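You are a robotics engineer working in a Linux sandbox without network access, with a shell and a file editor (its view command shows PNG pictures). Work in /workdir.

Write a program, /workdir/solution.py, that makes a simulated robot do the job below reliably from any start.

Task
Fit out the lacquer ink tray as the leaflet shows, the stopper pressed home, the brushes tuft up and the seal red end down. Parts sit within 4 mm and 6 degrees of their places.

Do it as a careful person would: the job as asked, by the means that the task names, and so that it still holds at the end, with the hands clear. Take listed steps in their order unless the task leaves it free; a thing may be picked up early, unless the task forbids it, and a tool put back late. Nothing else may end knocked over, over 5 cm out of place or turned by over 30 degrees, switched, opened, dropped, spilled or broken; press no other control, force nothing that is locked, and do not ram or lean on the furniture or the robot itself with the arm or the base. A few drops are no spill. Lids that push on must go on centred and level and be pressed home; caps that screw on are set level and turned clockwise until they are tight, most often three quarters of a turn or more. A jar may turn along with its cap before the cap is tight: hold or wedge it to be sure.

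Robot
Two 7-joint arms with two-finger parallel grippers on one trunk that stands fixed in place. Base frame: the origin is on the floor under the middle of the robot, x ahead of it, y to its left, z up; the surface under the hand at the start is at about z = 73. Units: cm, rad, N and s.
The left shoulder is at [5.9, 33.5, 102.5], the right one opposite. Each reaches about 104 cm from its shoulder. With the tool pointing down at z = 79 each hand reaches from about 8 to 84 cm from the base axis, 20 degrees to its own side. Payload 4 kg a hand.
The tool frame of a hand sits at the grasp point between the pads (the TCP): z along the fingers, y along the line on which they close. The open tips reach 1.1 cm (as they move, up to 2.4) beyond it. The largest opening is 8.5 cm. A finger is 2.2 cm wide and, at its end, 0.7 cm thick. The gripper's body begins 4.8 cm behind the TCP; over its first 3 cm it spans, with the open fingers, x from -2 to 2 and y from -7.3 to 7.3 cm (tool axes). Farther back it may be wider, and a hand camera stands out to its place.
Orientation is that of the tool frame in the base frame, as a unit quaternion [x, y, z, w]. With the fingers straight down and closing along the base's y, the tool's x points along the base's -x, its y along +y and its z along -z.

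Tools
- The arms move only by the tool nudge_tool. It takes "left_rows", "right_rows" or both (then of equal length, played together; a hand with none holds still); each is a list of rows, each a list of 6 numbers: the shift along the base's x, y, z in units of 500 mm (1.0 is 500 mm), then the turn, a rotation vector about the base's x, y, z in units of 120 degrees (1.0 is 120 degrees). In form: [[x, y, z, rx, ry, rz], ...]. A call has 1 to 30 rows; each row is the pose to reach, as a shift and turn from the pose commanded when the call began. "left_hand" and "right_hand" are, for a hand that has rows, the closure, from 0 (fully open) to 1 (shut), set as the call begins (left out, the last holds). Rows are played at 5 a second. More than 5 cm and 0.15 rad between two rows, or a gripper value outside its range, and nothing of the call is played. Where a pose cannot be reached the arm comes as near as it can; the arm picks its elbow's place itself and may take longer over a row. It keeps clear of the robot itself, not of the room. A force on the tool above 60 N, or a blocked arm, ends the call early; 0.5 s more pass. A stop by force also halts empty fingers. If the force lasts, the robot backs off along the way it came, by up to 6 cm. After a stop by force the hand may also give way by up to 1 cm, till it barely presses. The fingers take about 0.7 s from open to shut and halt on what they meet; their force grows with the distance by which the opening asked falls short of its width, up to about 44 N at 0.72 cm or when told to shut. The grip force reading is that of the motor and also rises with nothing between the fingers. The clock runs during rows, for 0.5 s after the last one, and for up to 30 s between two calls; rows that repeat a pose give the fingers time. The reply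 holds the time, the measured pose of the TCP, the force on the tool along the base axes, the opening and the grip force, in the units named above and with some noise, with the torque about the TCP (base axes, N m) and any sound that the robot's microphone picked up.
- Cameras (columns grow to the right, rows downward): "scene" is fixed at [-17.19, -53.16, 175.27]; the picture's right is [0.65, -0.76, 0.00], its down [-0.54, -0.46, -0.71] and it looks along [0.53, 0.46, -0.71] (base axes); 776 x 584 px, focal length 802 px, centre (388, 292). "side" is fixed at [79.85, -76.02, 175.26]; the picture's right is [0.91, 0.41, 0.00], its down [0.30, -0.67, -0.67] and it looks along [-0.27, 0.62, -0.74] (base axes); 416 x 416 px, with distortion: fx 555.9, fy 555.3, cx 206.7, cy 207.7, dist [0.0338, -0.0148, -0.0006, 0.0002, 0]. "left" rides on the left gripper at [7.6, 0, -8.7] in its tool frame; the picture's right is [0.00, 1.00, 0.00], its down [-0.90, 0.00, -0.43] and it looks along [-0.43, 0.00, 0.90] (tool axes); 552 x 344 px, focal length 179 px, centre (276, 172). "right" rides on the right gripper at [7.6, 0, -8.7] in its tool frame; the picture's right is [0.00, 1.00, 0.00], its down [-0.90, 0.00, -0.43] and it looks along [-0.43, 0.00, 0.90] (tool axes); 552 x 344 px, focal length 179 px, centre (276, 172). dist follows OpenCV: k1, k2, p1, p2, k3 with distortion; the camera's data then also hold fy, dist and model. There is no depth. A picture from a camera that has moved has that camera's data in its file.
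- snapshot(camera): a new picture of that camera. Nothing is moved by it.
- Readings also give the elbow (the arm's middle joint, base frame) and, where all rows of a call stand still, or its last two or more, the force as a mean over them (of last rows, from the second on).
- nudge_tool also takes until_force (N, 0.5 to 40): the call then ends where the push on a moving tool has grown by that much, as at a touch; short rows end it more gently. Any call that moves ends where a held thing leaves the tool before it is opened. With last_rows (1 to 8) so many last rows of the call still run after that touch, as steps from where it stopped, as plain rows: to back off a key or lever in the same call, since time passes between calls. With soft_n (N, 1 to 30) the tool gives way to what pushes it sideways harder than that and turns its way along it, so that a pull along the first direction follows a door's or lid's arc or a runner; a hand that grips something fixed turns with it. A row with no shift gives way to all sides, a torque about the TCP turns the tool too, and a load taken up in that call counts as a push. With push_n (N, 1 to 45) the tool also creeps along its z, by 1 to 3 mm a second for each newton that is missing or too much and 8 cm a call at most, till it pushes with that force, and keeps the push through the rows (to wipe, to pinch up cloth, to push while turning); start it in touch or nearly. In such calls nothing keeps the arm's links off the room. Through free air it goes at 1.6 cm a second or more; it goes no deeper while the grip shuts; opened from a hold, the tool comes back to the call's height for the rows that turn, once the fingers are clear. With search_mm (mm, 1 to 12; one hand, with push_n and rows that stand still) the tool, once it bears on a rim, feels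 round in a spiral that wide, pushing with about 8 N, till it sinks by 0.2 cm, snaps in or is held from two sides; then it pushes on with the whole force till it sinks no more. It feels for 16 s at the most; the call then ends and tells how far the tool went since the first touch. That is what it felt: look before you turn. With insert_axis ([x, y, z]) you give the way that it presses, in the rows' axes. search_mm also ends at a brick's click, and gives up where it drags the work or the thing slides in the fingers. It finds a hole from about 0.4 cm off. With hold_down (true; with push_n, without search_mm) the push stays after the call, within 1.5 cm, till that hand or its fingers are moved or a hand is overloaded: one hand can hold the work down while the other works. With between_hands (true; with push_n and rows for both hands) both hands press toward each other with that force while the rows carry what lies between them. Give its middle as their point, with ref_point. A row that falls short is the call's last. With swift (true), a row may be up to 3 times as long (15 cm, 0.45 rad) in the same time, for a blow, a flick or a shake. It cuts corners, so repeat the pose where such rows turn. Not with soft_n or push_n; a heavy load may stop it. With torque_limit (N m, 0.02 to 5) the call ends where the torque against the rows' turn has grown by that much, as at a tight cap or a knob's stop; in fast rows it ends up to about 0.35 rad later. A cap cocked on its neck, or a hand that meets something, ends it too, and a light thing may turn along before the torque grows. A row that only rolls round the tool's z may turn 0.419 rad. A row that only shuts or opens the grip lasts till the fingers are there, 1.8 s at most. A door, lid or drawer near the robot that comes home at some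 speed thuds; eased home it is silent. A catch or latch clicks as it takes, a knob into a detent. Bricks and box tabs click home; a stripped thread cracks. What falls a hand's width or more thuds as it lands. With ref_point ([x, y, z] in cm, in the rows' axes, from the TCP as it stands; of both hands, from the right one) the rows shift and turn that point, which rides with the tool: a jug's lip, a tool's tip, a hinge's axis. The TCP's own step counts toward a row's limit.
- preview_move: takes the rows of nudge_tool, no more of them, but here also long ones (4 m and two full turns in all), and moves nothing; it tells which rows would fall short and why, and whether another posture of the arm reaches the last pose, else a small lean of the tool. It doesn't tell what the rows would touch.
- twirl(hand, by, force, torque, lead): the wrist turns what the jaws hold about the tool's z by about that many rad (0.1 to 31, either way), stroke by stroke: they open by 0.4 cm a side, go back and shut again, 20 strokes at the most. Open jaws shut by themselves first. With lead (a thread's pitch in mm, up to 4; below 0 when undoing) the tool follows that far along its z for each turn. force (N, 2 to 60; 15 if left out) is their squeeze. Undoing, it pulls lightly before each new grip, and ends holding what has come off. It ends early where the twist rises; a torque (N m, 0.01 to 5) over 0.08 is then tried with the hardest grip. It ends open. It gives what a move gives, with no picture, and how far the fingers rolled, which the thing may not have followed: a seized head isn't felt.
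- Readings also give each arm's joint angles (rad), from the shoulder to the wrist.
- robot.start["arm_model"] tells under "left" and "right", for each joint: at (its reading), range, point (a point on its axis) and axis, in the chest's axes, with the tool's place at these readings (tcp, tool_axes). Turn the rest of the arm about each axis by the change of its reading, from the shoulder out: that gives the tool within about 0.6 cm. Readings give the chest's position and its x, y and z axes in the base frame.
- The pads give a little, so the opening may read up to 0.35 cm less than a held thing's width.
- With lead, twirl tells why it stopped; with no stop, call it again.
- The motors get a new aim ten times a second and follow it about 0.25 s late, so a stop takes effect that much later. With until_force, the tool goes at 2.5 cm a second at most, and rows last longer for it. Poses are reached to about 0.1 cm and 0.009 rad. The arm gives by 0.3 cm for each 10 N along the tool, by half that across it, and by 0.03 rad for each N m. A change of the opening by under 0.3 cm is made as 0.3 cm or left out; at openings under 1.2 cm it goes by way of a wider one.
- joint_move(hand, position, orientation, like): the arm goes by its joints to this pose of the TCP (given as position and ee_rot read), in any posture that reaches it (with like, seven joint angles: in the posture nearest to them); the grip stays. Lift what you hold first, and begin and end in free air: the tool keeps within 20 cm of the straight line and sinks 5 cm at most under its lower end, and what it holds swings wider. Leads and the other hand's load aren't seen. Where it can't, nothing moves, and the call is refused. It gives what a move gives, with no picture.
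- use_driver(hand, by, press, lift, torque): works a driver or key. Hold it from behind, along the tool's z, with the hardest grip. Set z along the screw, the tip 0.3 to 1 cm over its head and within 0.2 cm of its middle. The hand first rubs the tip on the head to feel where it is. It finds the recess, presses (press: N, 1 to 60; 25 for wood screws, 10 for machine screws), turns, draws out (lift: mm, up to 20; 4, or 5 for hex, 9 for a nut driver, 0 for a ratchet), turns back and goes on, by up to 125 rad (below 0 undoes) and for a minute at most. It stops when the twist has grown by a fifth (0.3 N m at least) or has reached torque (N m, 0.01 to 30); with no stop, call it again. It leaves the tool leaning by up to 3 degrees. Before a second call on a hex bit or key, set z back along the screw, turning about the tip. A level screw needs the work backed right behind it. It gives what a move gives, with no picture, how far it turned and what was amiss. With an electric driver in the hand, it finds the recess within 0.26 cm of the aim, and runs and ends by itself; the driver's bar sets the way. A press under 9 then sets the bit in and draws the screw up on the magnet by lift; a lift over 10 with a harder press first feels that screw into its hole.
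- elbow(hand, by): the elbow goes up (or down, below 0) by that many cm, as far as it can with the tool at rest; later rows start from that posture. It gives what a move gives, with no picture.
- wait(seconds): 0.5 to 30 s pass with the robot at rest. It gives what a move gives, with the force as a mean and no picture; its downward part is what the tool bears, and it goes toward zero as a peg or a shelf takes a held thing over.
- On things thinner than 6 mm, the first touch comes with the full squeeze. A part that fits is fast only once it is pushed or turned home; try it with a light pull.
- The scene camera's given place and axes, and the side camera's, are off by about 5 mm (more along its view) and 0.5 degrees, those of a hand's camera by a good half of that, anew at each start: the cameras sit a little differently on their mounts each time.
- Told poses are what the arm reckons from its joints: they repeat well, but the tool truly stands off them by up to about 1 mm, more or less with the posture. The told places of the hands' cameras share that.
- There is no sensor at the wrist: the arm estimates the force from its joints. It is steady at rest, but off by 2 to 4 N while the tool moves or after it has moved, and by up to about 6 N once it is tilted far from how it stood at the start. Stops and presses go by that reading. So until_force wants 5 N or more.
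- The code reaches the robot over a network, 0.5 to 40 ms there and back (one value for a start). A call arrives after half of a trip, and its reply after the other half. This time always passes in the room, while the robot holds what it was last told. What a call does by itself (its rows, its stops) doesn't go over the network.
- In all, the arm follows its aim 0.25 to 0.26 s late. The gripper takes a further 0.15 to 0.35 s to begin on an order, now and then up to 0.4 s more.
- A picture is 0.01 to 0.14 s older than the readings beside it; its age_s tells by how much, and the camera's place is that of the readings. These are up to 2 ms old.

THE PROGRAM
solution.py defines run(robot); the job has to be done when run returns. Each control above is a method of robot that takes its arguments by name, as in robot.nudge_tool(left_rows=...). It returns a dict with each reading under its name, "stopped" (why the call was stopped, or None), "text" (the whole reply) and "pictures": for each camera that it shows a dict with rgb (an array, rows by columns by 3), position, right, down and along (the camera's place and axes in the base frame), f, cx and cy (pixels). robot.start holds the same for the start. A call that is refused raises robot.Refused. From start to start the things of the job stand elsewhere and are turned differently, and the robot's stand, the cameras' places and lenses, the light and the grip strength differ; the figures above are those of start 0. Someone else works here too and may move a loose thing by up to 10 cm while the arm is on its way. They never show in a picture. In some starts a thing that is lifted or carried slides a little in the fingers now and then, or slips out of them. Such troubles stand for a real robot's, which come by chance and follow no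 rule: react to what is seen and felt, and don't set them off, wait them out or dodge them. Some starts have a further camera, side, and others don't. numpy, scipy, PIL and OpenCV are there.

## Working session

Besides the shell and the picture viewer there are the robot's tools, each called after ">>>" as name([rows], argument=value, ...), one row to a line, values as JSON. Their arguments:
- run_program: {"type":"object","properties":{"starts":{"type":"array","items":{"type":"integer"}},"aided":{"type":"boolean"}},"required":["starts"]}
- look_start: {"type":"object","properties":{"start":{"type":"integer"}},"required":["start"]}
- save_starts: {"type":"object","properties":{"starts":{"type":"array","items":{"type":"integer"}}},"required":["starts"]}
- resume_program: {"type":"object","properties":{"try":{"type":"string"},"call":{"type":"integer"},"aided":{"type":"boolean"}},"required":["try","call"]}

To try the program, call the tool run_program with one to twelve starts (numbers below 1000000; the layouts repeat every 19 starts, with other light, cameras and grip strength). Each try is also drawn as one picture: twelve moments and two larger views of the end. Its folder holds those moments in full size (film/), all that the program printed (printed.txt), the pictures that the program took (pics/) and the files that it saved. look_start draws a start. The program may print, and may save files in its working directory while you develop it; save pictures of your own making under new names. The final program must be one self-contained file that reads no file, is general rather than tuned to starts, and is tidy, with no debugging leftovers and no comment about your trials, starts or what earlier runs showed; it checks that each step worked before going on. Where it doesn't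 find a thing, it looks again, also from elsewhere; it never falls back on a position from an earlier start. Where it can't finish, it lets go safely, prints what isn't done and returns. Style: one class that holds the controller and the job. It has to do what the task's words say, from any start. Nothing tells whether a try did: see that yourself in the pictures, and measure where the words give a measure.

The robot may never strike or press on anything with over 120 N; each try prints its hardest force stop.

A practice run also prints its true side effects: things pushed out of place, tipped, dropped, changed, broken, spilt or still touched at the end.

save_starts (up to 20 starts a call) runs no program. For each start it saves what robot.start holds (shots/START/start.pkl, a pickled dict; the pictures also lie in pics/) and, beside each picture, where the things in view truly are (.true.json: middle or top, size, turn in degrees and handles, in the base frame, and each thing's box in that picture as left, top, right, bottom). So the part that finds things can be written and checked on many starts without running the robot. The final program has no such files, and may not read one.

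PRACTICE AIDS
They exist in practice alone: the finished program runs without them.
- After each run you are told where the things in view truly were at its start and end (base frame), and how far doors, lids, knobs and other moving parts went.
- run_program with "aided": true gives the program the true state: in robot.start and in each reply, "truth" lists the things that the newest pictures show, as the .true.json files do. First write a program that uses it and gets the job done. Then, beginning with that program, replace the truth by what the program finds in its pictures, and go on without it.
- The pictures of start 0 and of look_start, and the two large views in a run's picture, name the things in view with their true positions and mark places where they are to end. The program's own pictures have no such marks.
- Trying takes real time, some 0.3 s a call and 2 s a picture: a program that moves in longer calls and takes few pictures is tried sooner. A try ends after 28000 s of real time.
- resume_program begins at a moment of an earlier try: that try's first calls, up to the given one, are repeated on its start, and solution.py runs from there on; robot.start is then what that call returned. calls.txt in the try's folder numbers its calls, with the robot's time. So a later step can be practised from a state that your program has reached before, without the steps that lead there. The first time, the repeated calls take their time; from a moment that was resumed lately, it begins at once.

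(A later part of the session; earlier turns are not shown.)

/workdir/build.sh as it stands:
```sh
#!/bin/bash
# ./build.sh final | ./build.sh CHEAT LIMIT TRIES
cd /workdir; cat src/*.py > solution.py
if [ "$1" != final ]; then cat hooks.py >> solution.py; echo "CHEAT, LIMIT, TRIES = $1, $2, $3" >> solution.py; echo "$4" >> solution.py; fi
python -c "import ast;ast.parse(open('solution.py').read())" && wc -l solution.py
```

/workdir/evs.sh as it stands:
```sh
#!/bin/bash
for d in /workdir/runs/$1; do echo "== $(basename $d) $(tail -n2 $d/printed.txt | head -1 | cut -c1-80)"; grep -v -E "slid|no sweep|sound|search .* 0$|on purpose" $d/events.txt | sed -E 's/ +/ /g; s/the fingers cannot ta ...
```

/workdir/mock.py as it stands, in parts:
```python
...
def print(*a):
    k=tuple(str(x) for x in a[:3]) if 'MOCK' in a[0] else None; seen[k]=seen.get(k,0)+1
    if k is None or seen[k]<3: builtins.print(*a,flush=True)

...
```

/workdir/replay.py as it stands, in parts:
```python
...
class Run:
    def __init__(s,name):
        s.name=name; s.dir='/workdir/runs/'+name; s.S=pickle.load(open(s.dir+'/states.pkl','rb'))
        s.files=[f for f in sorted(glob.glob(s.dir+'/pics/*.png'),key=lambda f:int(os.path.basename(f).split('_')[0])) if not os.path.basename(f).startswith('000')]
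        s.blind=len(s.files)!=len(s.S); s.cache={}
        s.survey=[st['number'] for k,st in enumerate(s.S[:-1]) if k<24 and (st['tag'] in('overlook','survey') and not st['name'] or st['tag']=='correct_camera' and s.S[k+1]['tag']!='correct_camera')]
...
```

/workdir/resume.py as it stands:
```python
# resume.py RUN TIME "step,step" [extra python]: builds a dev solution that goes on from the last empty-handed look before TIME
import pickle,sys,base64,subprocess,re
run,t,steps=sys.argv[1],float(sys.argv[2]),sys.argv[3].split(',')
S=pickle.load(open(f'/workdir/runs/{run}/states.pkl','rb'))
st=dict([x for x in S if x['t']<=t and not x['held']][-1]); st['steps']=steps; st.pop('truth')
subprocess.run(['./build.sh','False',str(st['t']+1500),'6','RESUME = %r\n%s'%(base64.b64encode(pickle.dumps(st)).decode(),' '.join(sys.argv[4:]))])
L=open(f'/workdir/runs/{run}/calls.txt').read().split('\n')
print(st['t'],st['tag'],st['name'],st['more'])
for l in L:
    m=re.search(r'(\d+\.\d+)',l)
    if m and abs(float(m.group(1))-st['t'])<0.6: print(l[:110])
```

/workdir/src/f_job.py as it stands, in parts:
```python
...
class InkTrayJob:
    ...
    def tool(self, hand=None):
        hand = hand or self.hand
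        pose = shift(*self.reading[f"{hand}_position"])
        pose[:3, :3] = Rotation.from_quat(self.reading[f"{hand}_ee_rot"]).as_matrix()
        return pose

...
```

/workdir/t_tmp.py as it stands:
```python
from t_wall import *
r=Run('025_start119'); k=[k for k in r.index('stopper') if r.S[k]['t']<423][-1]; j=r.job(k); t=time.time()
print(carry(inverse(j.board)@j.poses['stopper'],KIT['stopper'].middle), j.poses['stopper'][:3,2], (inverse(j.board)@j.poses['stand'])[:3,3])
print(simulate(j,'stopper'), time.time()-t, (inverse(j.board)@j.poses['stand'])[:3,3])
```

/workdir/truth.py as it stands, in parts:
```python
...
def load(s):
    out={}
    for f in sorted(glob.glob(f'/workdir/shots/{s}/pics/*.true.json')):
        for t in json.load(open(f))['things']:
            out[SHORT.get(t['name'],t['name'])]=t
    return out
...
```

```bash
cd /workdir && sed -i 's/<423/<445/' t_tmp.py && ./py t_tmp.py; python resume.py 025_start119 424 "stopper,dropper,ink stick,stand"; python - <<'E'
import pickle
S=pickle.load(open('/workdir/runs/025_start119/states.pkl','rb'))
print([(round(s['t']),s['tag'],s['more']['missing']) for s in S if 400<s['t']<475])
E
```

```text
[10.04  6.84  1.19] [-0.  0. -1.] [12.71  0.55  0.04]
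assd 28.484187841415405 [21.19 -0.19  0.  ]
2234 solution.py
423.1 peek stopper {'missing': set(), 'staged': set()}
214 423.1 s nudge_tool
215 423.1 s snapshot
[(408, 'overlook', {'stopper'}), (410, 'overlook', {'stopper'}), (412, 'overlook', {'stopper'}), (413, 'overlook', {'stopper'}), (423, 'peek', set()), (447, 'peek', set()), (470, 'peek', set())]
```

>>> resume_program(try="025_start119", call=215, aided=true)

```text
start 119: the program ran to its end; ended at 688 s after 136 calls; force stops 0; side effects: none; picture: runs/026_start119/film.png
truly, at the start (base frame, cm): short divider middle [77.4, 25.6, 74.4], turned -1.0 degrees; long divider middle [74.0, 2.0, 74.6], turned -90.0 degrees; purple inkstone middle [55.9, 19.9, 75.1], turned -75.0 degrees; ink stick rest middle [47.3, 31.5, 75.1], turned -137.0 degrees; vermilion ink stick middle [57.6, 32.6, 74.6], turned 160.0 degrees; copper water dropper middle [65.8, 29.4, 75.6], turned 71.0 degrees; seal paste pot middle [58.8, -31.6, 75.0], turned 147.0 degrees; blue porcelain lid middle [61.2, -18.0, 75.2], turned -138.0 degrees; walnut brush stand middle [56.5, -10.7, 75.7], turned -90.0 degrees; bamboo writing brush middle [70.0, -15.0, 83.8], turned -90.0 degrees; black writing brush middle [70.0, -21.0, 83.0], turned -90.0 degrees; red writing brush middle [70.0, -27.0, 82.1], turned -90.0 degrees; green stone seal middle [73.8, -29.5, 77.0], turned 112.0 degrees; brass stopper middle [69.7, 1.9, 74.6], turned -47.0 degrees; lacquer ink tray middle [56.0, 2.0, 74.9], turned -90.0 degrees; ink kit board middle [60.0, 2.0, 75.0], turned -90.0 degrees
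truly, at the end (base frame, cm): short divider middle [58.6, 4.4, 75.2], turned -90.0 degrees; long divider middle [56.1, 4.4, 75.2], turned 0.0 degrees; purple inkstone middle [52.9, 1.1, 75.7], turned -90.0 degrees; ink stick rest middle [52.8, 7.6, 75.7], turned 90.0 degrees; vermilion ink stick middle [52.9, 7.5, 77.1], turned -90.0 degrees; copper water dropper middle [61.6, 1.2, 76.2], turned -89.0 degrees; seal paste pot middle [61.7, 7.6, 75.7], turned -176.0 degrees; blue porcelain lid middle [61.8, 7.6, 77.7], turned -123.0 degrees; walnut brush stand middle [56.0, -4.5, 76.3], turned -90.0 degrees; bamboo writing brush middle [70.0, -15.0, 83.8], turned -90.0 degrees; black writing brush middle [70.0, -21.0, 83.0], turned -90.0 degrees; red writing brush middle [70.0, -27.0, 82.1], turned -90.0 degrees; green stone seal middle [73.8, -29.5, 77.0], turned 112.0 degrees; brass stopper middle [61.6, 1.3, 78.4], turned -78.0 degrees; striped cloth middle [61.5, 51.3, 75.7], its own corners [[71.4, 56.1, 74.8], [74.6, 51.6, 74.4], [52.5, 39.5, 73.0], [51.9, 56.4, 73.0]], 29% lying open
The ink tray is fitted out.
4 events, t 687.5 cpu 59 MB 343
```

```bash
cd /workdir && ./evs.sh '026*'; ./build.sh final
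```

```text
== 026_start119 The ink tray is fitted out.
427 aside stand|474 set down stand|505 set down stopper
2073 solution.py
```

>>> run_program(starts=[126,127,128,129,130,131], aided=false)

```text
start 126: the program ran to its end; ended at 737 s after 415 calls; force stops 0; side effects: none; picture: runs/027_start126/film.png
truly, at the start (base frame, cm): short divider middle [64.7, -22.3, 74.6], turned -98.0 degrees; long divider middle [64.0, 2.0, 74.6], turned -90.0 degrees; purple inkstone middle [35.6, 21.9, 75.1], turned 95.0 degrees; ink stick rest middle [41.0, 32.8, 75.1], turned -66.0 degrees; vermilion ink stick middle [52.5, 19.9, 74.6], turned -19.0 degrees; copper water dropper middle [45.6, 16.2, 75.6], turned -9.0 degrees; seal paste pot middle [38.5, -24.9, 75.1], turned 150.0 degrees; blue porcelain lid middle [47.0, -30.1, 75.2], turned -178.0 degrees; walnut brush stand middle [43.1, -12.0, 75.7], turned -80.0 degrees; bamboo writing brush middle [60.0, -15.0, 83.8], turned -90.0 degrees; black writing brush middle [60.0, -21.0, 83.0], turned -90.0 degrees; red writing brush middle [60.0, -27.0, 82.1], turned -90.0 degrees; green stone seal middle [64.4, -10.0, 77.0], turned -82.0 degrees; brass stopper middle [57.7, 17.0, 74.6], turned -170.0 degrees; lacquer ink tray middle [46.0, 2.0, 74.9], turned -90.0 degrees; ink kit board middle [50.0, 2.0, 75.0], turned -90.0 degrees
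truly, at the end (base frame, cm): short divider middle [48.5, 4.4, 75.2], turned -90.0 degrees; long divider middle [46.0, 4.4, 75.2], turned 0.0 degrees; purple inkstone middle [42.9, 1.2, 75.7], turned -91.0 degrees; ink stick rest middle [42.8, 7.5, 75.7], turned -91.0 degrees; vermilion ink stick middle [42.8, 7.4, 77.1], turned -90.0 degrees; copper water dropper middle [51.8, 1.0, 76.2], turned -89.0 degrees; seal paste pot middle [51.8, 7.6, 75.7], turned 90.0 degrees; blue porcelain lid middle [51.7, 7.6, 77.7], turned -148.0 degrees; walnut brush stand middle [46.0, -4.4, 76.3], turned -90.0 degrees; bamboo writing brush middle [52.2, -4.4, 84.9], turned -76.0 degrees; black writing brush middle [48.1, -4.3, 84.1], turned -60.0 degrees; red writing brush middle [43.9, -4.3, 83.2], turned 75.0 degrees; green stone seal middle [39.6, -4.4, 78.5], turned -180.0 degrees; brass stopper middle [51.8, 1.1, 78.4], turned -161.0 degrees; striped cloth middle [51.5, 51.3, 75.7], its own corners [[61.4, 56.1, 74.8], [64.6, 51.6, 74.4], [42.5, 39.5, 73.0], [41.9, 56.4, 73.0]], 29% lying open
The ink tray is fitted out.

start 127: the program ran to its end; ended at 761 s after 455 calls; force stops 0; side effects: none; picture: runs/027_start127/film.png
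truly, at the start (base frame, cm): short divider middle [70.0, -3.0, 74.6], turned -90.0 degrees; long divider middle [74.0, -3.0, 74.6], turned -90.0 degrees; purple inkstone middle [47.1, 14.7, 75.1], turned 93.0 degrees; ink stick rest middle [50.1, 23.9, 75.1], turned 78.0 degrees; vermilion ink stick middle [68.7, 15.5, 75.2], turned 64.0 degrees; copper water dropper middle [62.7, 27.9, 75.6], turned -110.0 degrees; seal paste pot middle [63.9, -36.8, 74.9], turned 171.0 degrees; blue porcelain lid middle [44.5, -27.8, 75.2], turned -81.0 degrees; walnut brush stand middle [49.6, -17.0, 75.7], turned 94.0 degrees; bamboo writing brush middle [70.0, -20.0, 83.8], turned -90.0 degrees; black writing brush middle [70.0, -26.0, 83.0], turned -90.0 degrees; red writing brush middle [70.0, -32.0, 82.1], turned -90.0 degrees; green stone seal middle [62.4, -16.0, 77.0], turned -80.0 degrees; brass stopper middle [79.2, 29.6, 73.7], turned -55.0 degrees; lacquer ink tray middle [56.0, -3.0, 74.9], turned -90.0 degrees; ink kit board middle [60.0, -3.0, 75.0], turned -90.0 degrees
truly, at the end (base frame, cm): short divider middle [58.5, -0.7, 75.2], turned -90.0 degrees; long divider middle [56.0, -0.7, 75.2], turned 0.0 degrees; purple inkstone middle [52.8, -4.0, 75.7], turned -90.0 degrees; ink stick rest middle [52.7, 2.5, 75.7], turned 91.0 degrees; vermilion ink stick middle [52.7, 2.5, 77.1], turned -89.0 degrees; copper water dropper middle [61.8, -4.0, 76.2], turned -89.0 degrees; seal paste pot middle [61.6, 2.6, 75.7], turned -178.0 degrees; blue porcelain lid middle [61.7, 2.6, 77.7], turned -66.0 degrees; walnut brush stand middle [55.8, -9.5, 76.3], turned -90.0 degrees; bamboo writing brush middle [62.1, -9.4, 84.9], turned -90.0 degrees; black writing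 brush middle [57.9, -9.4, 84.1], turned -75.0 degrees; red writing brush middle [53.7, -9.4, 83.2], turned 105.0 degrees; green stone seal middle [49.5, -9.5, 78.5], turned 180.0 degrees; brass stopper middle [61.8, -3.9, 78.4], turned 58.0 degrees; striped cloth middle [61.5, 46.3, 75.7], its own corners [[71.4, 51.1, 74.8], [74.6, 46.6, 74.4], [52.5, 34.5, 73.0], [51.9, 51.4, 73.0]], 29% lying open; cloth box middle [55.0, 81.5, 75.5], turned -90.0 degrees
The ink tray is fitted out.

start 128: the program ran to its end; ended at 895 s after 543 calls; force stops 0; side effects: none; picture: runs/027_start128/film.png
truly, at the start (base frame, cm): short divider middle [60.0, 2.0, 74.6], turned -90.0 degrees; long divider middle [64.0, 2.0, 74.6], turned -90.0 degrees; purple inkstone middle [42.5, 18.5, 75.1], turned -90.0 degrees; ink stick rest middle [42.5, 28.0, 75.1], turned -90.0 degrees; vermilion ink stick middle [31.4, 29.0, 74.1], turned -7.0 degrees; copper water dropper middle [56.2, 23.4, 75.6], turned 54.0 degrees; seal paste pot middle [37.6, -32.4, 74.8], turned -101.0 degrees; blue porcelain lid middle [49.3, -29.8, 75.2], turned -169.0 degrees; walnut brush stand middle [42.3, -19.7, 75.7], turned -120.0 degrees; bamboo writing brush middle [60.0, -15.0, 83.8], turned -90.0 degrees; black writing brush middle [60.0, -21.0, 83.0], turned -90.0 degrees; red writing brush middle [60.0, -27.0, 82.1], turned -90.0 degrees; green stone seal middle [64.2, -27.7, 77.0], turned 158.0 degrees; brass stopper middle [66.8, 33.7, 73.9], turned 9.0 degrees; lacquer ink tray middle [46.0, 2.0, 74.9], turned -90.0 degrees; ink kit board middle [50.0, 2.0, 75.0], turned -90.0 degrees
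truly, at the end (base frame, cm): short divider middle [48.2, 4.2, 75.2], turned -90.0 degrees; long divider middle [45.7, 4.1, 75.2], turned 0.0 degrees; purple inkstone middle [42.5, 0.9, 75.7], turned -90.0 degrees; ink stick rest middle [42.4, 7.2, 75.7], turned -90.0 degrees; vermilion ink stick middle [40.2, 7.2, 77.5], turned -90.0 degrees; copper water dropper middle [51.5, 1.0, 76.2], turned -90.0 degrees; seal paste pot middle [51.3, 7.4, 75.7], turned -14.0 degrees; blue porcelain lid middle [51.3, 7.5, 77.7], turned -140.0 degrees; walnut brush stand middle [45.9, -4.6, 76.3], turned -90.0 degrees; bamboo writing brush middle [52.3, -4.6, 84.9], turned -75.0 degrees; black writing brush middle [48.0, -4.6, 84.1], turned 76.0 degrees; red writing brush middle [43.9, -4.6, 83.2], turned -75.0 degrees; green stone seal middle [39.5, -4.6, 78.5], turned -180.0 degrees; brass stopper middle [51.5, 1.1, 78.4], turned -144.0 degrees; striped cloth middle [51.5, 51.3, 75.7], its own corners [[61.4, 56.1, 74.8], [64.6, 51.6, 74.4], [42.5, 39.5, 73.0], [41.9, 56.4, 73.0]], 29% lying open
The ink tray is fitted out.

start 129: the program ran to its end; ended at 792 s after 452 calls; force stops 0; side effects: none; picture: runs/027_start129/film.png
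truly, at the start (base frame, cm): short divider middle [70.0, 7.0, 74.6], turned -90.0 degrees; long divider middle [74.0, 7.0, 74.6], turned -90.0 degrees; purple inkstone middle [49.2, 23.3, 75.1], turned 11.0 degrees; ink stick rest middle [47.3, 34.1, 75.1], turned 85.0 degrees; vermilion ink stick middle [76.1, 35.8, 74.7], turned -27.0 degrees; copper water dropper middle [67.0, 35.7, 75.6], turned 76.0 degrees; seal paste pot middle [65.4, -14.9, 75.1], turned 85.0 degrees; blue porcelain lid middle [52.2, -24.7, 75.2], turned 2.0 degrees; walnut brush stand middle [55.0, -8.0, 75.7], turned -90.0 degrees; bamboo writing brush middle [70.0, -10.0, 83.8], turned -90.0 degrees; black writing brush middle [70.0, -16.0, 83.0], turned -90.0 degrees; red writing brush middle [70.0, -22.0, 82.1], turned -90.0 degrees; green stone seal middle [42.8, -12.0, 76.1], turned 126.0 degrees; brass stopper middle [65.3, 27.2, 74.6], turned 152.0 degrees; lacquer ink tray middle [56.0, 7.0, 74.9], turned -90.0 degrees; ink kit board middle [60.0, 7.0, 75.0], turned -90.0 degrees
truly, at the end (base frame, cm): short divider middle [58.4, 9.3, 75.2], turned -90.0 degrees; long divider middle [55.9, 9.3, 75.2], turned 0.0 degrees; purple inkstone middle [52.7, 6.1, 75.7], turned -89.0 degrees; ink stick rest middle [52.7, 12.6, 75.7], turned 90.0 degrees; vermilion ink stick middle [52.8, 12.5, 77.1], turned -90.0 degrees; copper water dropper middle [61.7, 5.9, 76.2], turned -89.0 degrees; seal paste pot middle [61.7, 12.4, 75.7], turned 55.0 degrees; blue porcelain lid middle [61.6, 12.5, 77.7], turned 16.0 degrees; walnut brush stand middle [56.0, 0.3, 76.3], turned -90.0 degrees; bamboo writing brush middle [62.3, 0.3, 84.9], turned -91.0 degrees; black writing brush middle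 [58.0, 0.3, 84.1], turned -30.0 degrees; red writing brush middle [53.9, 0.3, 83.2], turned -61.0 degrees; green stone seal middle [49.6, 0.3, 78.5], turned -179.0 degrees; brass stopper middle [61.7, 6.0, 78.4], turned -130.0 degrees; striped cloth middle [61.5, 56.3, 75.7], its own corners [[71.4, 61.1, 74.8], [74.6, 56.6, 74.4], [52.5, 44.5, 73.0], [51.9, 61.4, 73.0]], 29% lying open
The ink tray is fitted out.

start 130: the program ran to its end; ended at 806 s after 459 calls; force stops 0; side effects: none; picture: runs/027_start130/film.png
truly, at the start (base frame, cm): short divider middle [61.4, -16.2, 74.6], turned -87.0 degrees; long divider middle [69.0, 2.0, 74.6], turned -90.0 degrees; purple inkstone middle [42.3, 17.9, 75.1], turned -75.0 degrees; ink stick rest middle [44.8, 31.3, 75.1], turned 148.0 degrees; vermilion ink stick middle [65.3, 16.5, 75.0], turned -37.0 degrees; copper water dropper middle [56.5, 31.0, 75.6], turned -90.0 degrees; seal paste pot middle [43.5, -20.5, 75.1], turned -90.0 degrees; blue porcelain lid middle [53.8, -27.8, 75.2], turned 138.0 degrees; walnut brush stand middle [50.0, -13.0, 75.7], turned -90.0 degrees; bamboo writing brush middle [65.0, -15.0, 83.8], turned -90.0 degrees; black writing brush middle [65.0, -21.0, 83.0], turned -90.0 degrees; red writing brush middle [65.0, -27.0, 82.1], turned -90.0 degrees; green stone seal middle [66.1, -35.0, 73.8], turned 179.0 degrees; brass stopper middle [54.9, 13.3, 74.6], turned -132.0 degrees; lacquer ink tray middle [51.0, 2.0, 74.9], turned -90.0 degrees; ink kit board middle [55.0, 2.0, 75.0], turned -90.0 degrees
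truly, at the end (base frame, cm): short divider middle [53.5, 4.3, 75.2], turned -90.0 degrees; long divider middle [51.0, 4.3, 75.2], turned 0.0 degrees; purple inkstone middle [47.8, 1.0, 75.7], turned -90.0 degrees; ink stick rest middle [47.6, 7.4, 75.7], turned 90.0 degrees; vermilion ink stick middle [47.6, 7.5, 77.1], turned -90.0 degrees; copper water dropper middle [56.7, 1.0, 76.2], turned -89.0 degrees; seal paste pot middle [56.6, 7.4, 75.7], turned -42.0 degrees; blue porcelain lid middle [56.6, 7.5, 77.7], turned 169.0 degrees; walnut brush stand middle [51.0, -4.6, 76.3], turned -90.0 degrees; bamboo writing brush middle [57.3, -4.5, 84.9], turned -90.0 degrees; black writing brush middle [53.1, -4.6, 84.1], turned -60.0 degrees; red writing brush middle [48.8, -4.6, 83.2], turned -75.0 degrees; green stone seal middle [44.7, -4.6, 78.5], turned -180.0 degrees; brass stopper middle [56.7, 1.2, 78.4], turned -122.0 degrees; striped cloth middle [56.5, 51.3, 75.7], its own corners [[66.4, 56.1, 74.8], [69.6, 51.6, 74.4], [47.5, 39.5, 73.0], [46.9, 56.4, 73.0]], 29% lying open
The ink tray is fitted out.

start 131: the program ran to its end; ended at 1432 s after 551 calls; force stops 1, the hardest at 64 N; side effects: none; picture: runs/027_start131/film.png
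truly, at the start (base frame, cm): short divider middle [64.8, 3.7, 74.6], turned -73.0 degrees; long divider middle [65.3, -20.6, 74.6], turned -87.0 degrees; purple inkstone middle [42.5, 3.5, 75.1], turned -90.0 degrees; ink stick rest middle [42.5, 13.0, 75.1], turned -90.0 degrees; vermilion ink stick middle [54.4, 6.2, 75.2], turned -111.0 degrees; copper water dropper middle [54.0, 13.9, 75.6], turned -90.0 degrees; seal paste pot middle [32.8, -39.2, 74.9], turned 73.0 degrees; blue porcelain lid middle [41.4, -36.8, 75.2], turned -78.0 degrees; walnut brush stand middle [47.2, -28.4, 75.7], turned 77.0 degrees; bamboo writing brush middle [60.0, -30.0, 83.8], turned -90.0 degrees; black writing brush middle [60.0, -36.0, 83.0], turned -90.0 degrees; red writing brush middle [60.0, -42.0, 82.1], turned -90.0 degrees; green stone seal middle [45.2, -47.9, 76.1], turned -6.0 degrees; brass stopper middle [59.4, 11.2, 74.6], turned -8.0 degrees; lacquer ink tray middle [46.0, -13.0, 74.9], turned -90.0 degrees; ink kit board middle [50.0, -13.0, 75.0], turned -90.0 degrees
truly, at the end (base frame, cm): short divider middle [53.8, -11.6, 75.2], turned -89.0 degrees; long divider middle [70.1, -19.9, 74.3], turned -89.0 degrees; purple inkstone middle [52.9, -1.2, 75.2], turned -88.0 degrees; ink stick rest middle [47.8, 12.0, 75.1], turned -89.0 degrees; vermilion ink stick middle [58.9, 6.8, 74.7], turned -116.0 degrees; copper water dropper middle [48.2, -41.4, 76.2], turned -74.0 degrees; seal paste pot middle [33.7, -36.7, 74.2], turned 120.0 degrees; blue porcelain lid middle [48.1, -37.5, 75.2], turned -77.0 degrees; walnut brush stand middle [49.9, -30.8, 75.7], turned 47.0 degrees; bamboo writing brush middle [65.3, -31.4, 83.9], turned -74.0 degrees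; black writing brush middle [64.7, -36.8, 83.0], turned -112.0 degrees; red writing brush middle [64.5, -42.3, 82.1], turned -104.0 degrees; green stone seal middle [45.2, -48.0, 76.1], turned -4.0 degrees; striped cloth middle [52.1, 34.5, 75.3], its own corners [[61.8, 40.8, 75.2], [64.9, 37.5, 74.2], [46.7, 17.9, 73.0], [41.1, 41.1, 73.0]], 41% lying open; cloth box middle [45.0, 71.5, 75.5], turned -90.0 degrees; lacquer ink tray middle [51.3, -14.1, 74.9], turned -89.0 degrees
Stopped (long divider: the fingers did not close on it).
Not done: long divider, inkstone, rest, pot, dropper, lid, stopper, ink stick, stand, bamboo brush, black brush, red brush, seal
```

View /workdir/runs/027_start131/film.png

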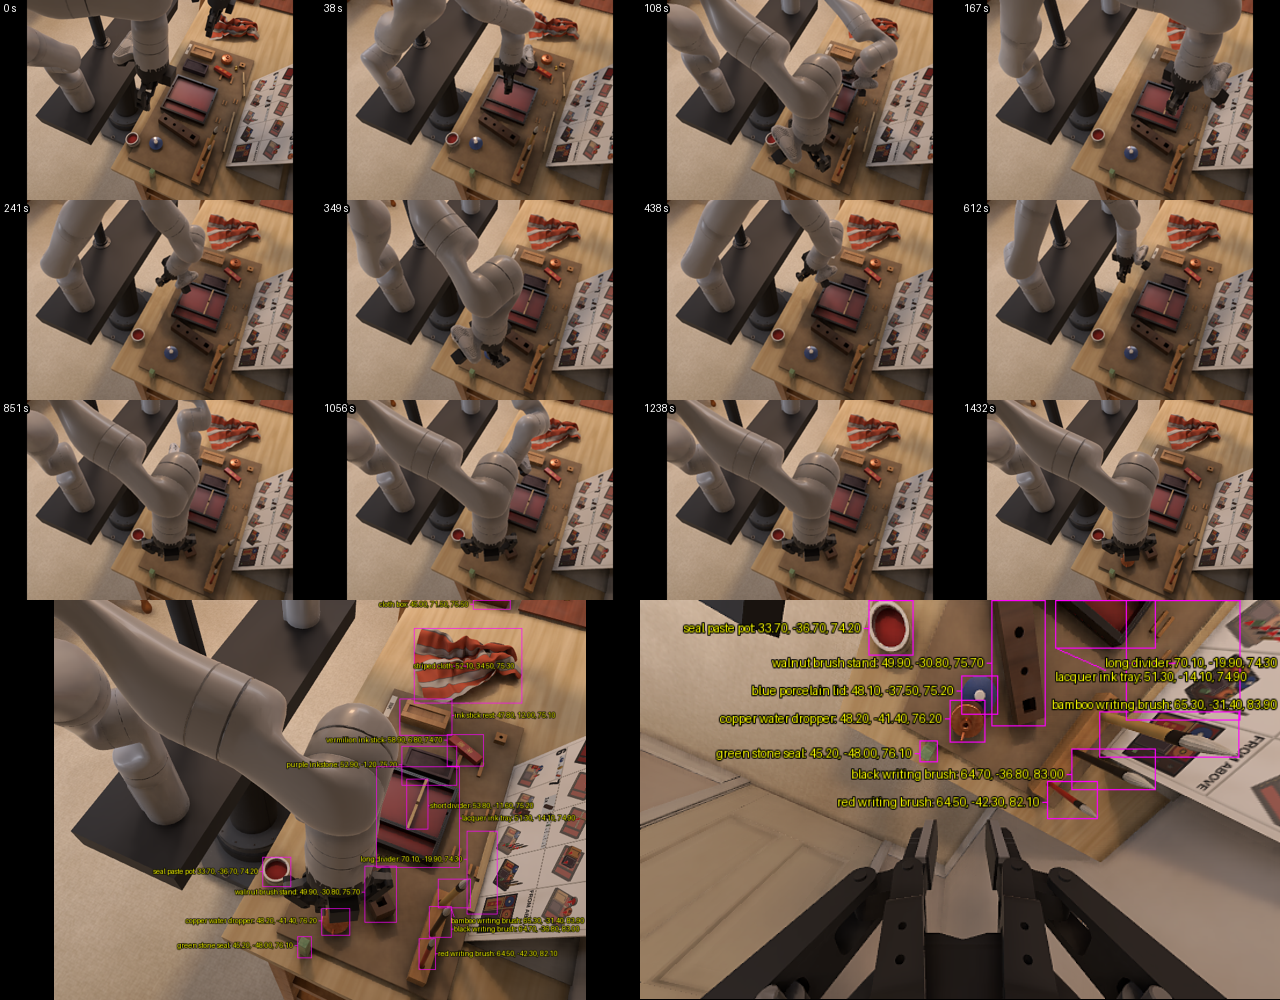

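```bash
cd /workdir; ls runs/027_start131 runs/027_start131/film; ls runs/027_start131/pics | wc -l; head -c 1500 runs/027_start131/calls.txt; cat runs/027_start131/printed.txt | tail -5 | cut -c1-300
```

```text
runs/027_start131:
calls.txt
film
film.png
pics
printed.txt
solution.py

runs/027_start131/film:
00_0s.png
01_38s.png
02_108s.png
03_167s.png
04_241s.png
05_349s.png
06_438s.png
07_612s.png
08_851s.png
09_1056s.png
10_1238s.png
11_1432s.png
372
1 0.2 s snapshot
2 0.3 s snapshot
3 5.8 s nudge_tool
4 7.4 s nudge_tool
5 7.4 s snapshot
6 9.2 s nudge_tool
7 9.2 s snapshot
8 11.2 s nudge_tool
9 11.2 s snapshot
10 13.2 s nudge_tool
11 13.2 s snapshot
12 18.6 s nudge_tool
13 19.7 s nudge_tool
14 19.7 s snapshot
15 25.1 s nudge_tool
16 26.7 s nudge_tool
17 26.7 s snapshot
18 28.5 s nudge_tool
19 28.6 s snapshot
20 30.5 s nudge_tool
21 30.5 s snapshot
22 32.3 s nudge_tool
23 32.4 s snapshot
24 37.8 s nudge_tool
25 38.9 s nudge_tool
26 38.9 s snapshot
27 73.6 s nudge_tool
28 77.2 s nudge_tool
29 77.2 s snapshot
30 81.0 s nudge_tool
31 81.0 s snapshot
32 83.9 s nudge_tool
33 85.2 s nudge_tool
34 86.6 s nudge_tool
35 87.8 s nudge_tool
36 90.1 s nudge_tool
37 90.1 s snapshot
38 91.7 s nudge_tool
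39 91.7 s snapshot
40 92.6 s nudge_tool
41 93.3 s nudge_tool
42 94.1 s nudge_tool
43 94.8 s nudge_tool
44 95.7 s nudge_tool
45 96.4 s nudge_tool
46 97.1 s nudge_tool
47 99.1 s nudge_tool
48 100.6 s nudge_tool
49 102.2 s nudge_tool
50 102.2 s snapshot
51 107.9 s nudge_tool
52 112.1 s nudge_tool
53 112.1 s snapshot
54 117.6 s nudge_tool
55 120.3 s nudge_tool
56 122.2 s nudge_tool
57 130.4 s joint_move
58 134.0 s nudge_tool
59 134.0 s snapshot
60 136.7 s nudge_tool
61 141.0 s nudge_tool
62 141.0 s snapshot
63 143.1 s nudge_tool
64 148.6 s nudge_tool
65 149.6 s nudge_tool
66 150.7 s nudge_tool
67 153.0 s nudge_tool
68 154.8 s joint_move
69 158.0 s nudge_tool
70 158.0 s snapshot
71 161.0 s nudge_tool
72 161.1 s snapshot
73 166.8 s nudge_tool
7Stopped (long divider: the fingers did not close on it).
Not done: long divider, inkstone, rest, pot, dropper, lid, stopper, ink stick, stand, bamboo brush, black brush, red brush, seal
```

```bash
cd /workdir && ls runs/027_start131/pics | sed -n '20,60p' | grep png | paste -sd' '; python - <<'E'
import cv2,numpy as np,json,glob,os
d='/workdir/runs/027_start131/'
a=[cv2.imread(d+'film/'+f) for f in ('02_108s.png','03_167s.png')]
print(a[0].shape)
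fs=sorted(glob.glob(d+'pics/*.png'),key=lambda f:int(os.path.basename(f).split('_')[0]))
ims=[]
for f in fs[17:27]:
    j=json.load(open(f[:-4]+'.json')); print(os.path.basename(f),np.round(j['position'],1),np.round(j['along'],2))
    im=cv2.resize(cv2.imread(f),(388,242)); cv2.putText(im,os.path.basename(f),(5,20),0,.6,(0,255,0),2); ims.append(im)
top=np.hstack([cv2.resize(x,(776,584)) for x in a])
cv2.imwrite('v/a.png',np.vstack([top,np.hstack(ims[2:6]),np.hstack(ims[6:10])]))
E
```

```text
013_left.png 017_left.png 021_right.png 023_right.png 026_right.png 028_right.png 032_right.png 036_left.png 039_left.png 046_left.png 049_left.png 061_left.png 065_left.png 073_right.png 077_right.png 087_right.png 089_right.png 093_right.png 097_left.png 099_left.png 101_left.png
(400, 640, 3)
039_left.png [62.6 11.1 88.3] [ 0.13 -0.41 -0.9 ]
046_left.png [48.4 -2.9 89.7] [ 0.   -0.43 -0.9 ]
049_left.png [48.6 -2.9 88. ] [-0.   -0.44 -0.9 ]
061_left.png [48.5 -2.8 89.3] [-0.   -0.44 -0.9 ]
065_left.png [ 53.4 -20.5  80.6] [ 0.91  0.   -0.42]
073_right.png [ 65.7 -27.1  88.6] [-0.02  0.43 -0.9 ]
077_right.png [ 75.2 -34.3  95.7] [-0.42  0.11 -0.9 ]
087_right.png [ 60.8 -24.2  91.8] [ 0.79 -0.45 -0.41]
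089_right.png [ 59.1 -23.  115.4] [ 0.62 -0.36 -0.7 ]
093_right.png [ 59.2 -52.  110.1] [ 0.36  0.62 -0.7 ]
```

View /workdir/v/a.png

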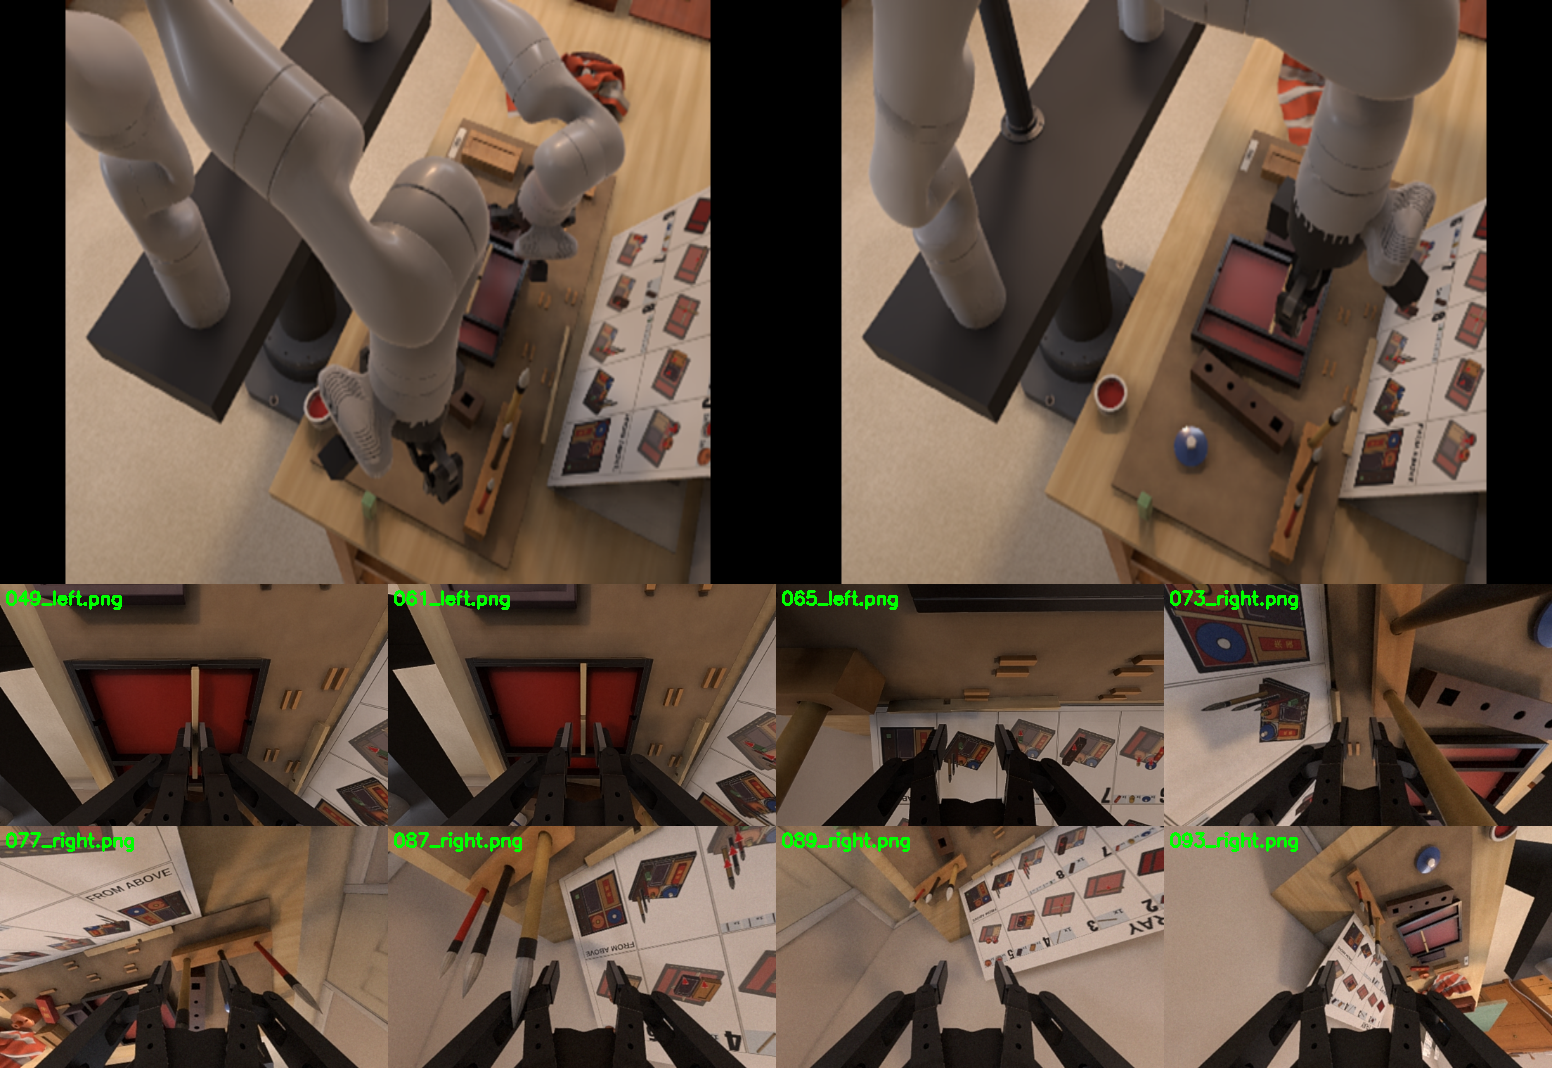

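View /workdir/runs/027_start128/film.png

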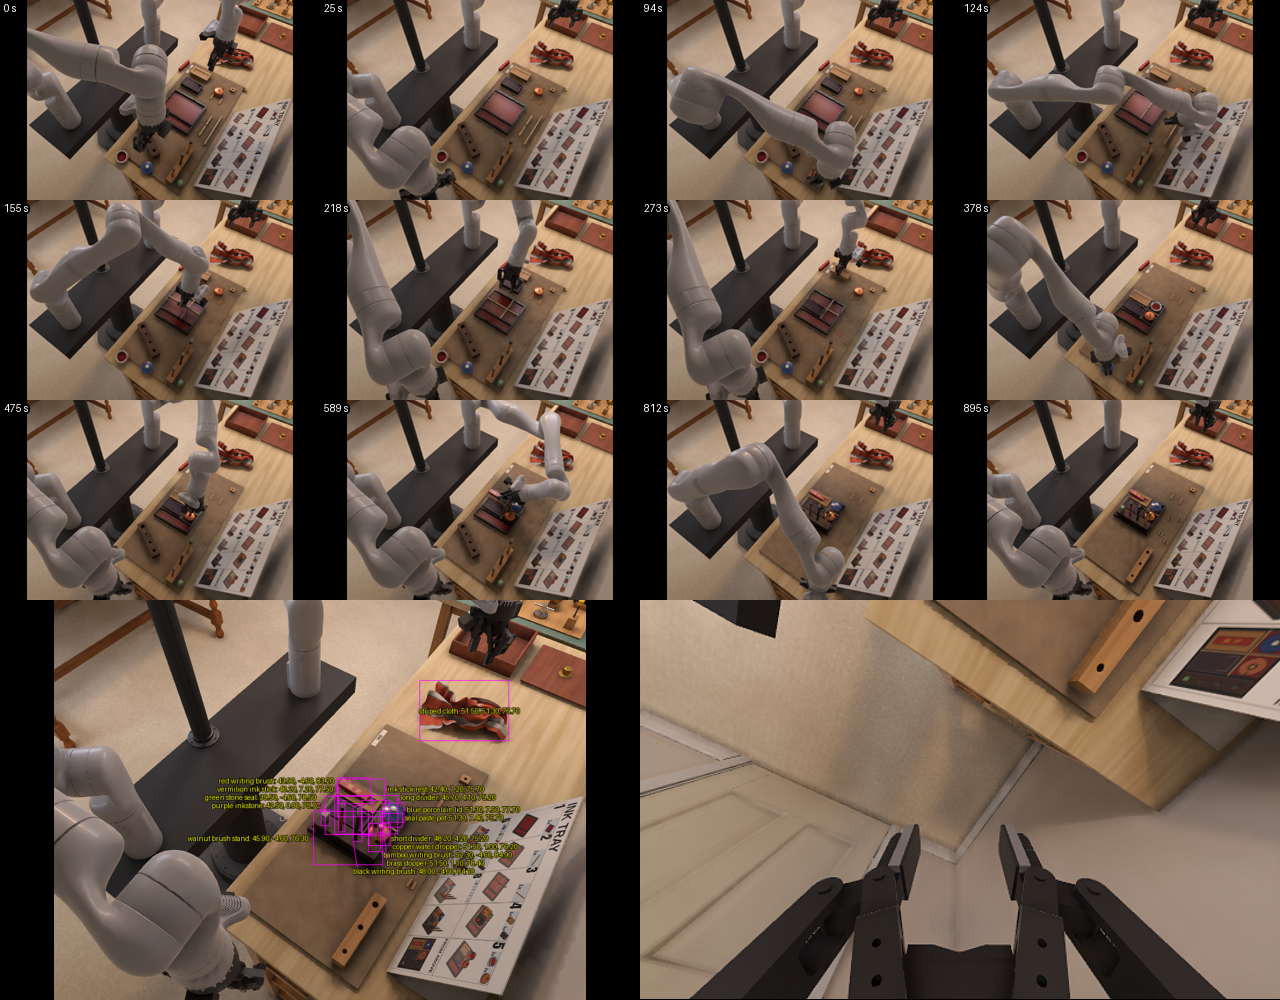

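```bash
cd /workdir && python - <<'E'
import cv2,numpy as np,json,glob,os
d='/workdir/runs/027_start128/'
fs=sorted(glob.glob(d+'pics/*.png'),key=lambda f:int(os.path.basename(f).split('_')[0]))[:]
fs=[f for f in fs if not os.path.basename(f).startswith('000')]
T=[l.split()[:2] for l in open(d+'calls.txt') if 'snapshot' in l]
print(len(fs),len(T))
ims=[]
for f,t in list(zip(fs,T))[-12:]:
    im=cv2.resize(cv2.imread(f),(388,242)); cv2.putText(im,' '.join(t),(5,20),0,.6,(0,255,0),2); ims.append(im)
cv2.imwrite('v/b.png',np.vstack([np.hstack(ims[k:k+4]) for k in (0,4,8)]))
E
```

```text
127 127
```

View /workdir/v/b.png

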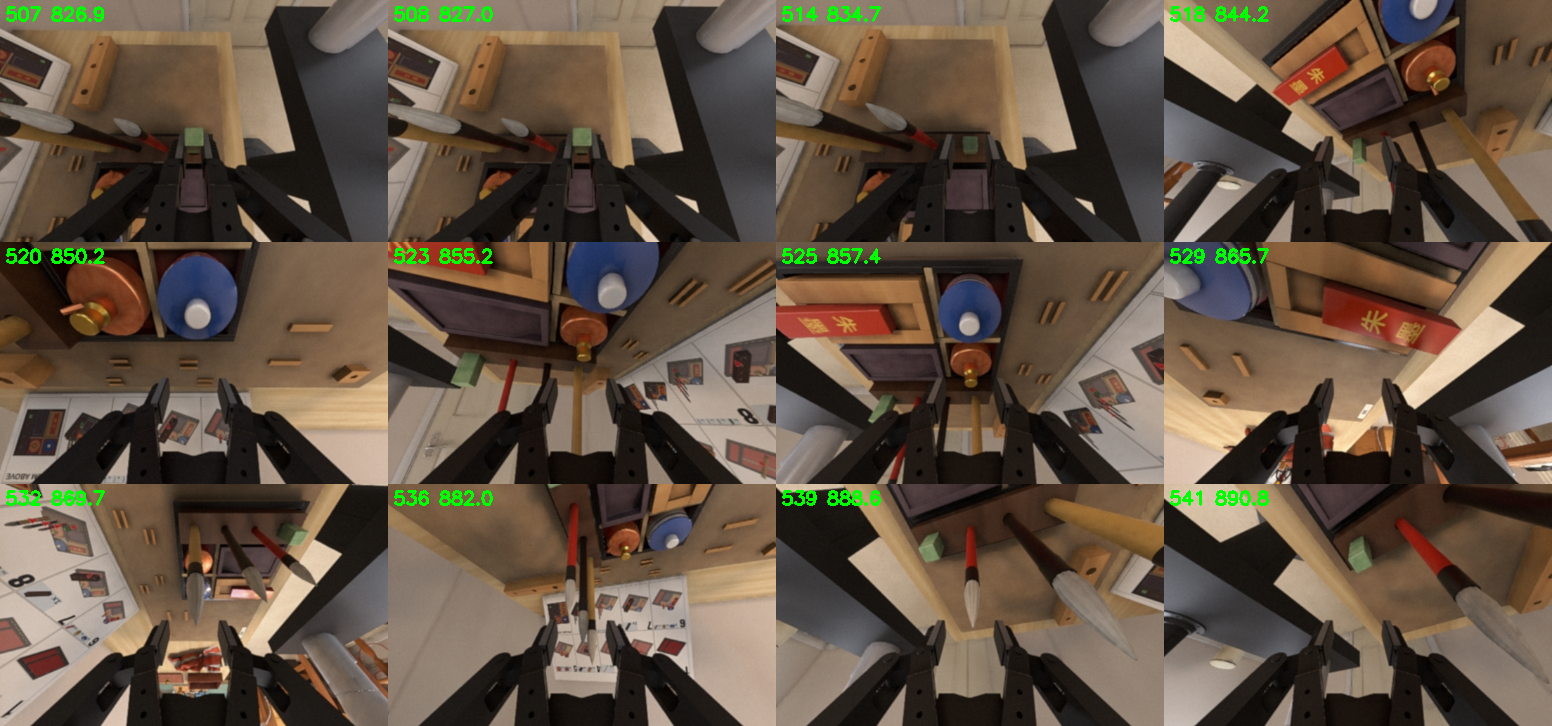

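```bash
cd /workdir && cat > pics.py <<'E'
# pics.py RUN FROM TO: contact sheet of the hand pictures between two times
import cv2,numpy as np,glob,os,sys
d='/workdir/runs/'+sys.argv[1]+'/'; a,b=map(float,sys.argv[2:4])
fs=[f for f in sorted(glob.glob(d+'pics/*.png'),key=lambda f:int(os.path.basename(f).split('_')[0])) if not os.path.basename(f).startswith('000')]
T=[l.split()[:2] for l in open(d+'calls.txt') if 'snapshot' in l]; ims=[]
for k,(f,t) in enumerate(zip(fs,T)):
    if a<=float(t[1])<=b:
        im=cv2.resize(cv2.imread(f),(388,242)); cv2.putText(im,'#%d c%s %ss'%(k,*t),(5,20),0,.6,(0,255,0),2); ims.append(im)
ims=ims[:16]; ims+=[ims[0]*0]*(-len(ims)%4)
cv2.imwrite('/workdir/v/a.png',np.vstack([np.hstack(ims[k:k+4]) for k in range(0,len(ims),4)]))
E
python pics.py 027_start128 525 620; awk '$2>545 && $2<600' runs/027_start128/calls.txt | cut -c1-16 | paste -sd' '
```

```text
334 547.5 s nudg 335 547.5 s snap 336 548.7 s nudg 337 550.3 s nudg 338 551.6 s nudg 339 553.1 s nudg 340 554.6 s nudg 341 559.3 s nudg 342 559.3 s snap 343 561.4 s nudg 344 564.1 s nudg 345 564.1 s snap 346 566.6 s nudg 347 568.1 s nudg 348 569.4 s nudg 349 570.2 s nudg 350 576.3 s nudg 351 576.3 s snap 352 577.9 s nudg 353 577.9 s snap 354 578.7 s nudg 355 579.4 s nudg 356 580.9 s nudg 357 582.0 s nudg 358 582.0 s snap 359 582.8 s nudg 360 583.5 s nudg 361 584.2 s nudg 362 585.0 s nudg 363 585.7 s nudg 364 586.4 s nudg 365 587.1 s nudg 366 587.8 s nudg 367 589.2 s nudg 368 590.3 s nudg 369 590.3 s snap 370 591.1 s nudg 371 592.5 s nudg 372 593.8 s nudg 373 595.3 s nudg 374 595.3 s snap 375 598.3 s nudg 376 598.3 s snap
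```

View /workdir/v/a.png

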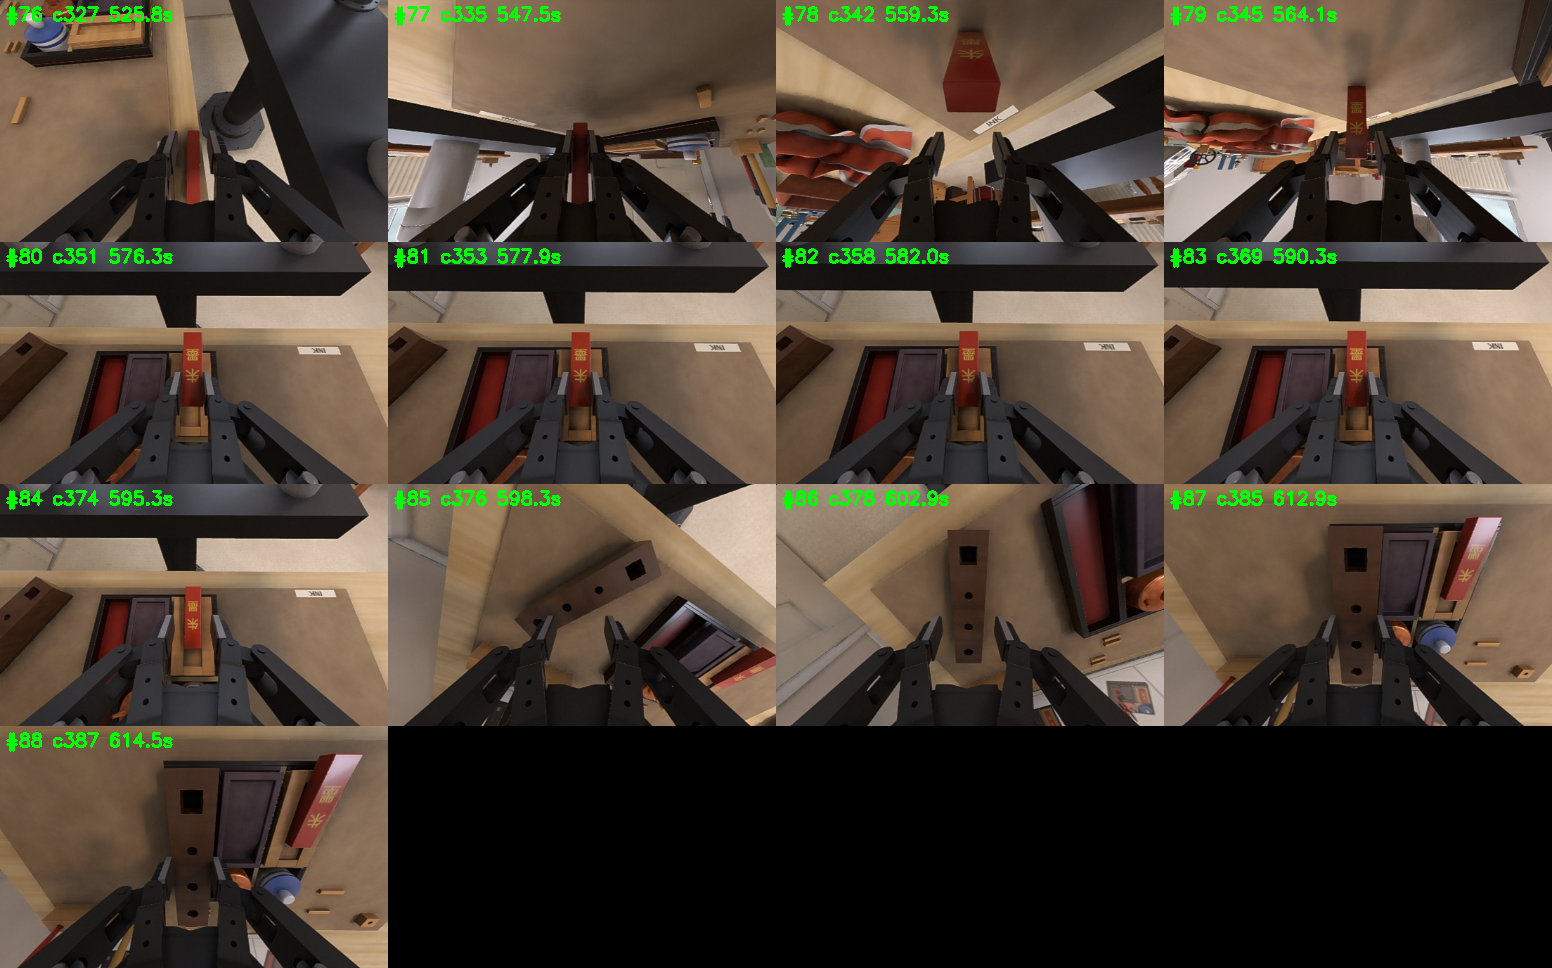

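```bash
cd /workdir && ./build.sh False 640 2 "LIMIT0 = LIMIT
_cmd = DevJob.command
def _command(s, control, **k):
    if abs(s.robot.start['left_position'][1] - s.robot.start['right_position'][1]) < 0 or (s.board is not None and s.board[1, 3] < -10 and s.reading['t'] > 175): raise TimeUp
    s.verbose = s.board is not None and s.board[1, 3] < -10
    try: return _cmd(s, control, **k)
    finally:
        if s.verbose: s.p('      q', s.reading[s.hand + '_joint angles'], s.reading[s.hand + '_elbow'], len(k.get(s.hand + '_rows', [])))
DevJob.command = _command"
```

```text
2241 solution.py
```

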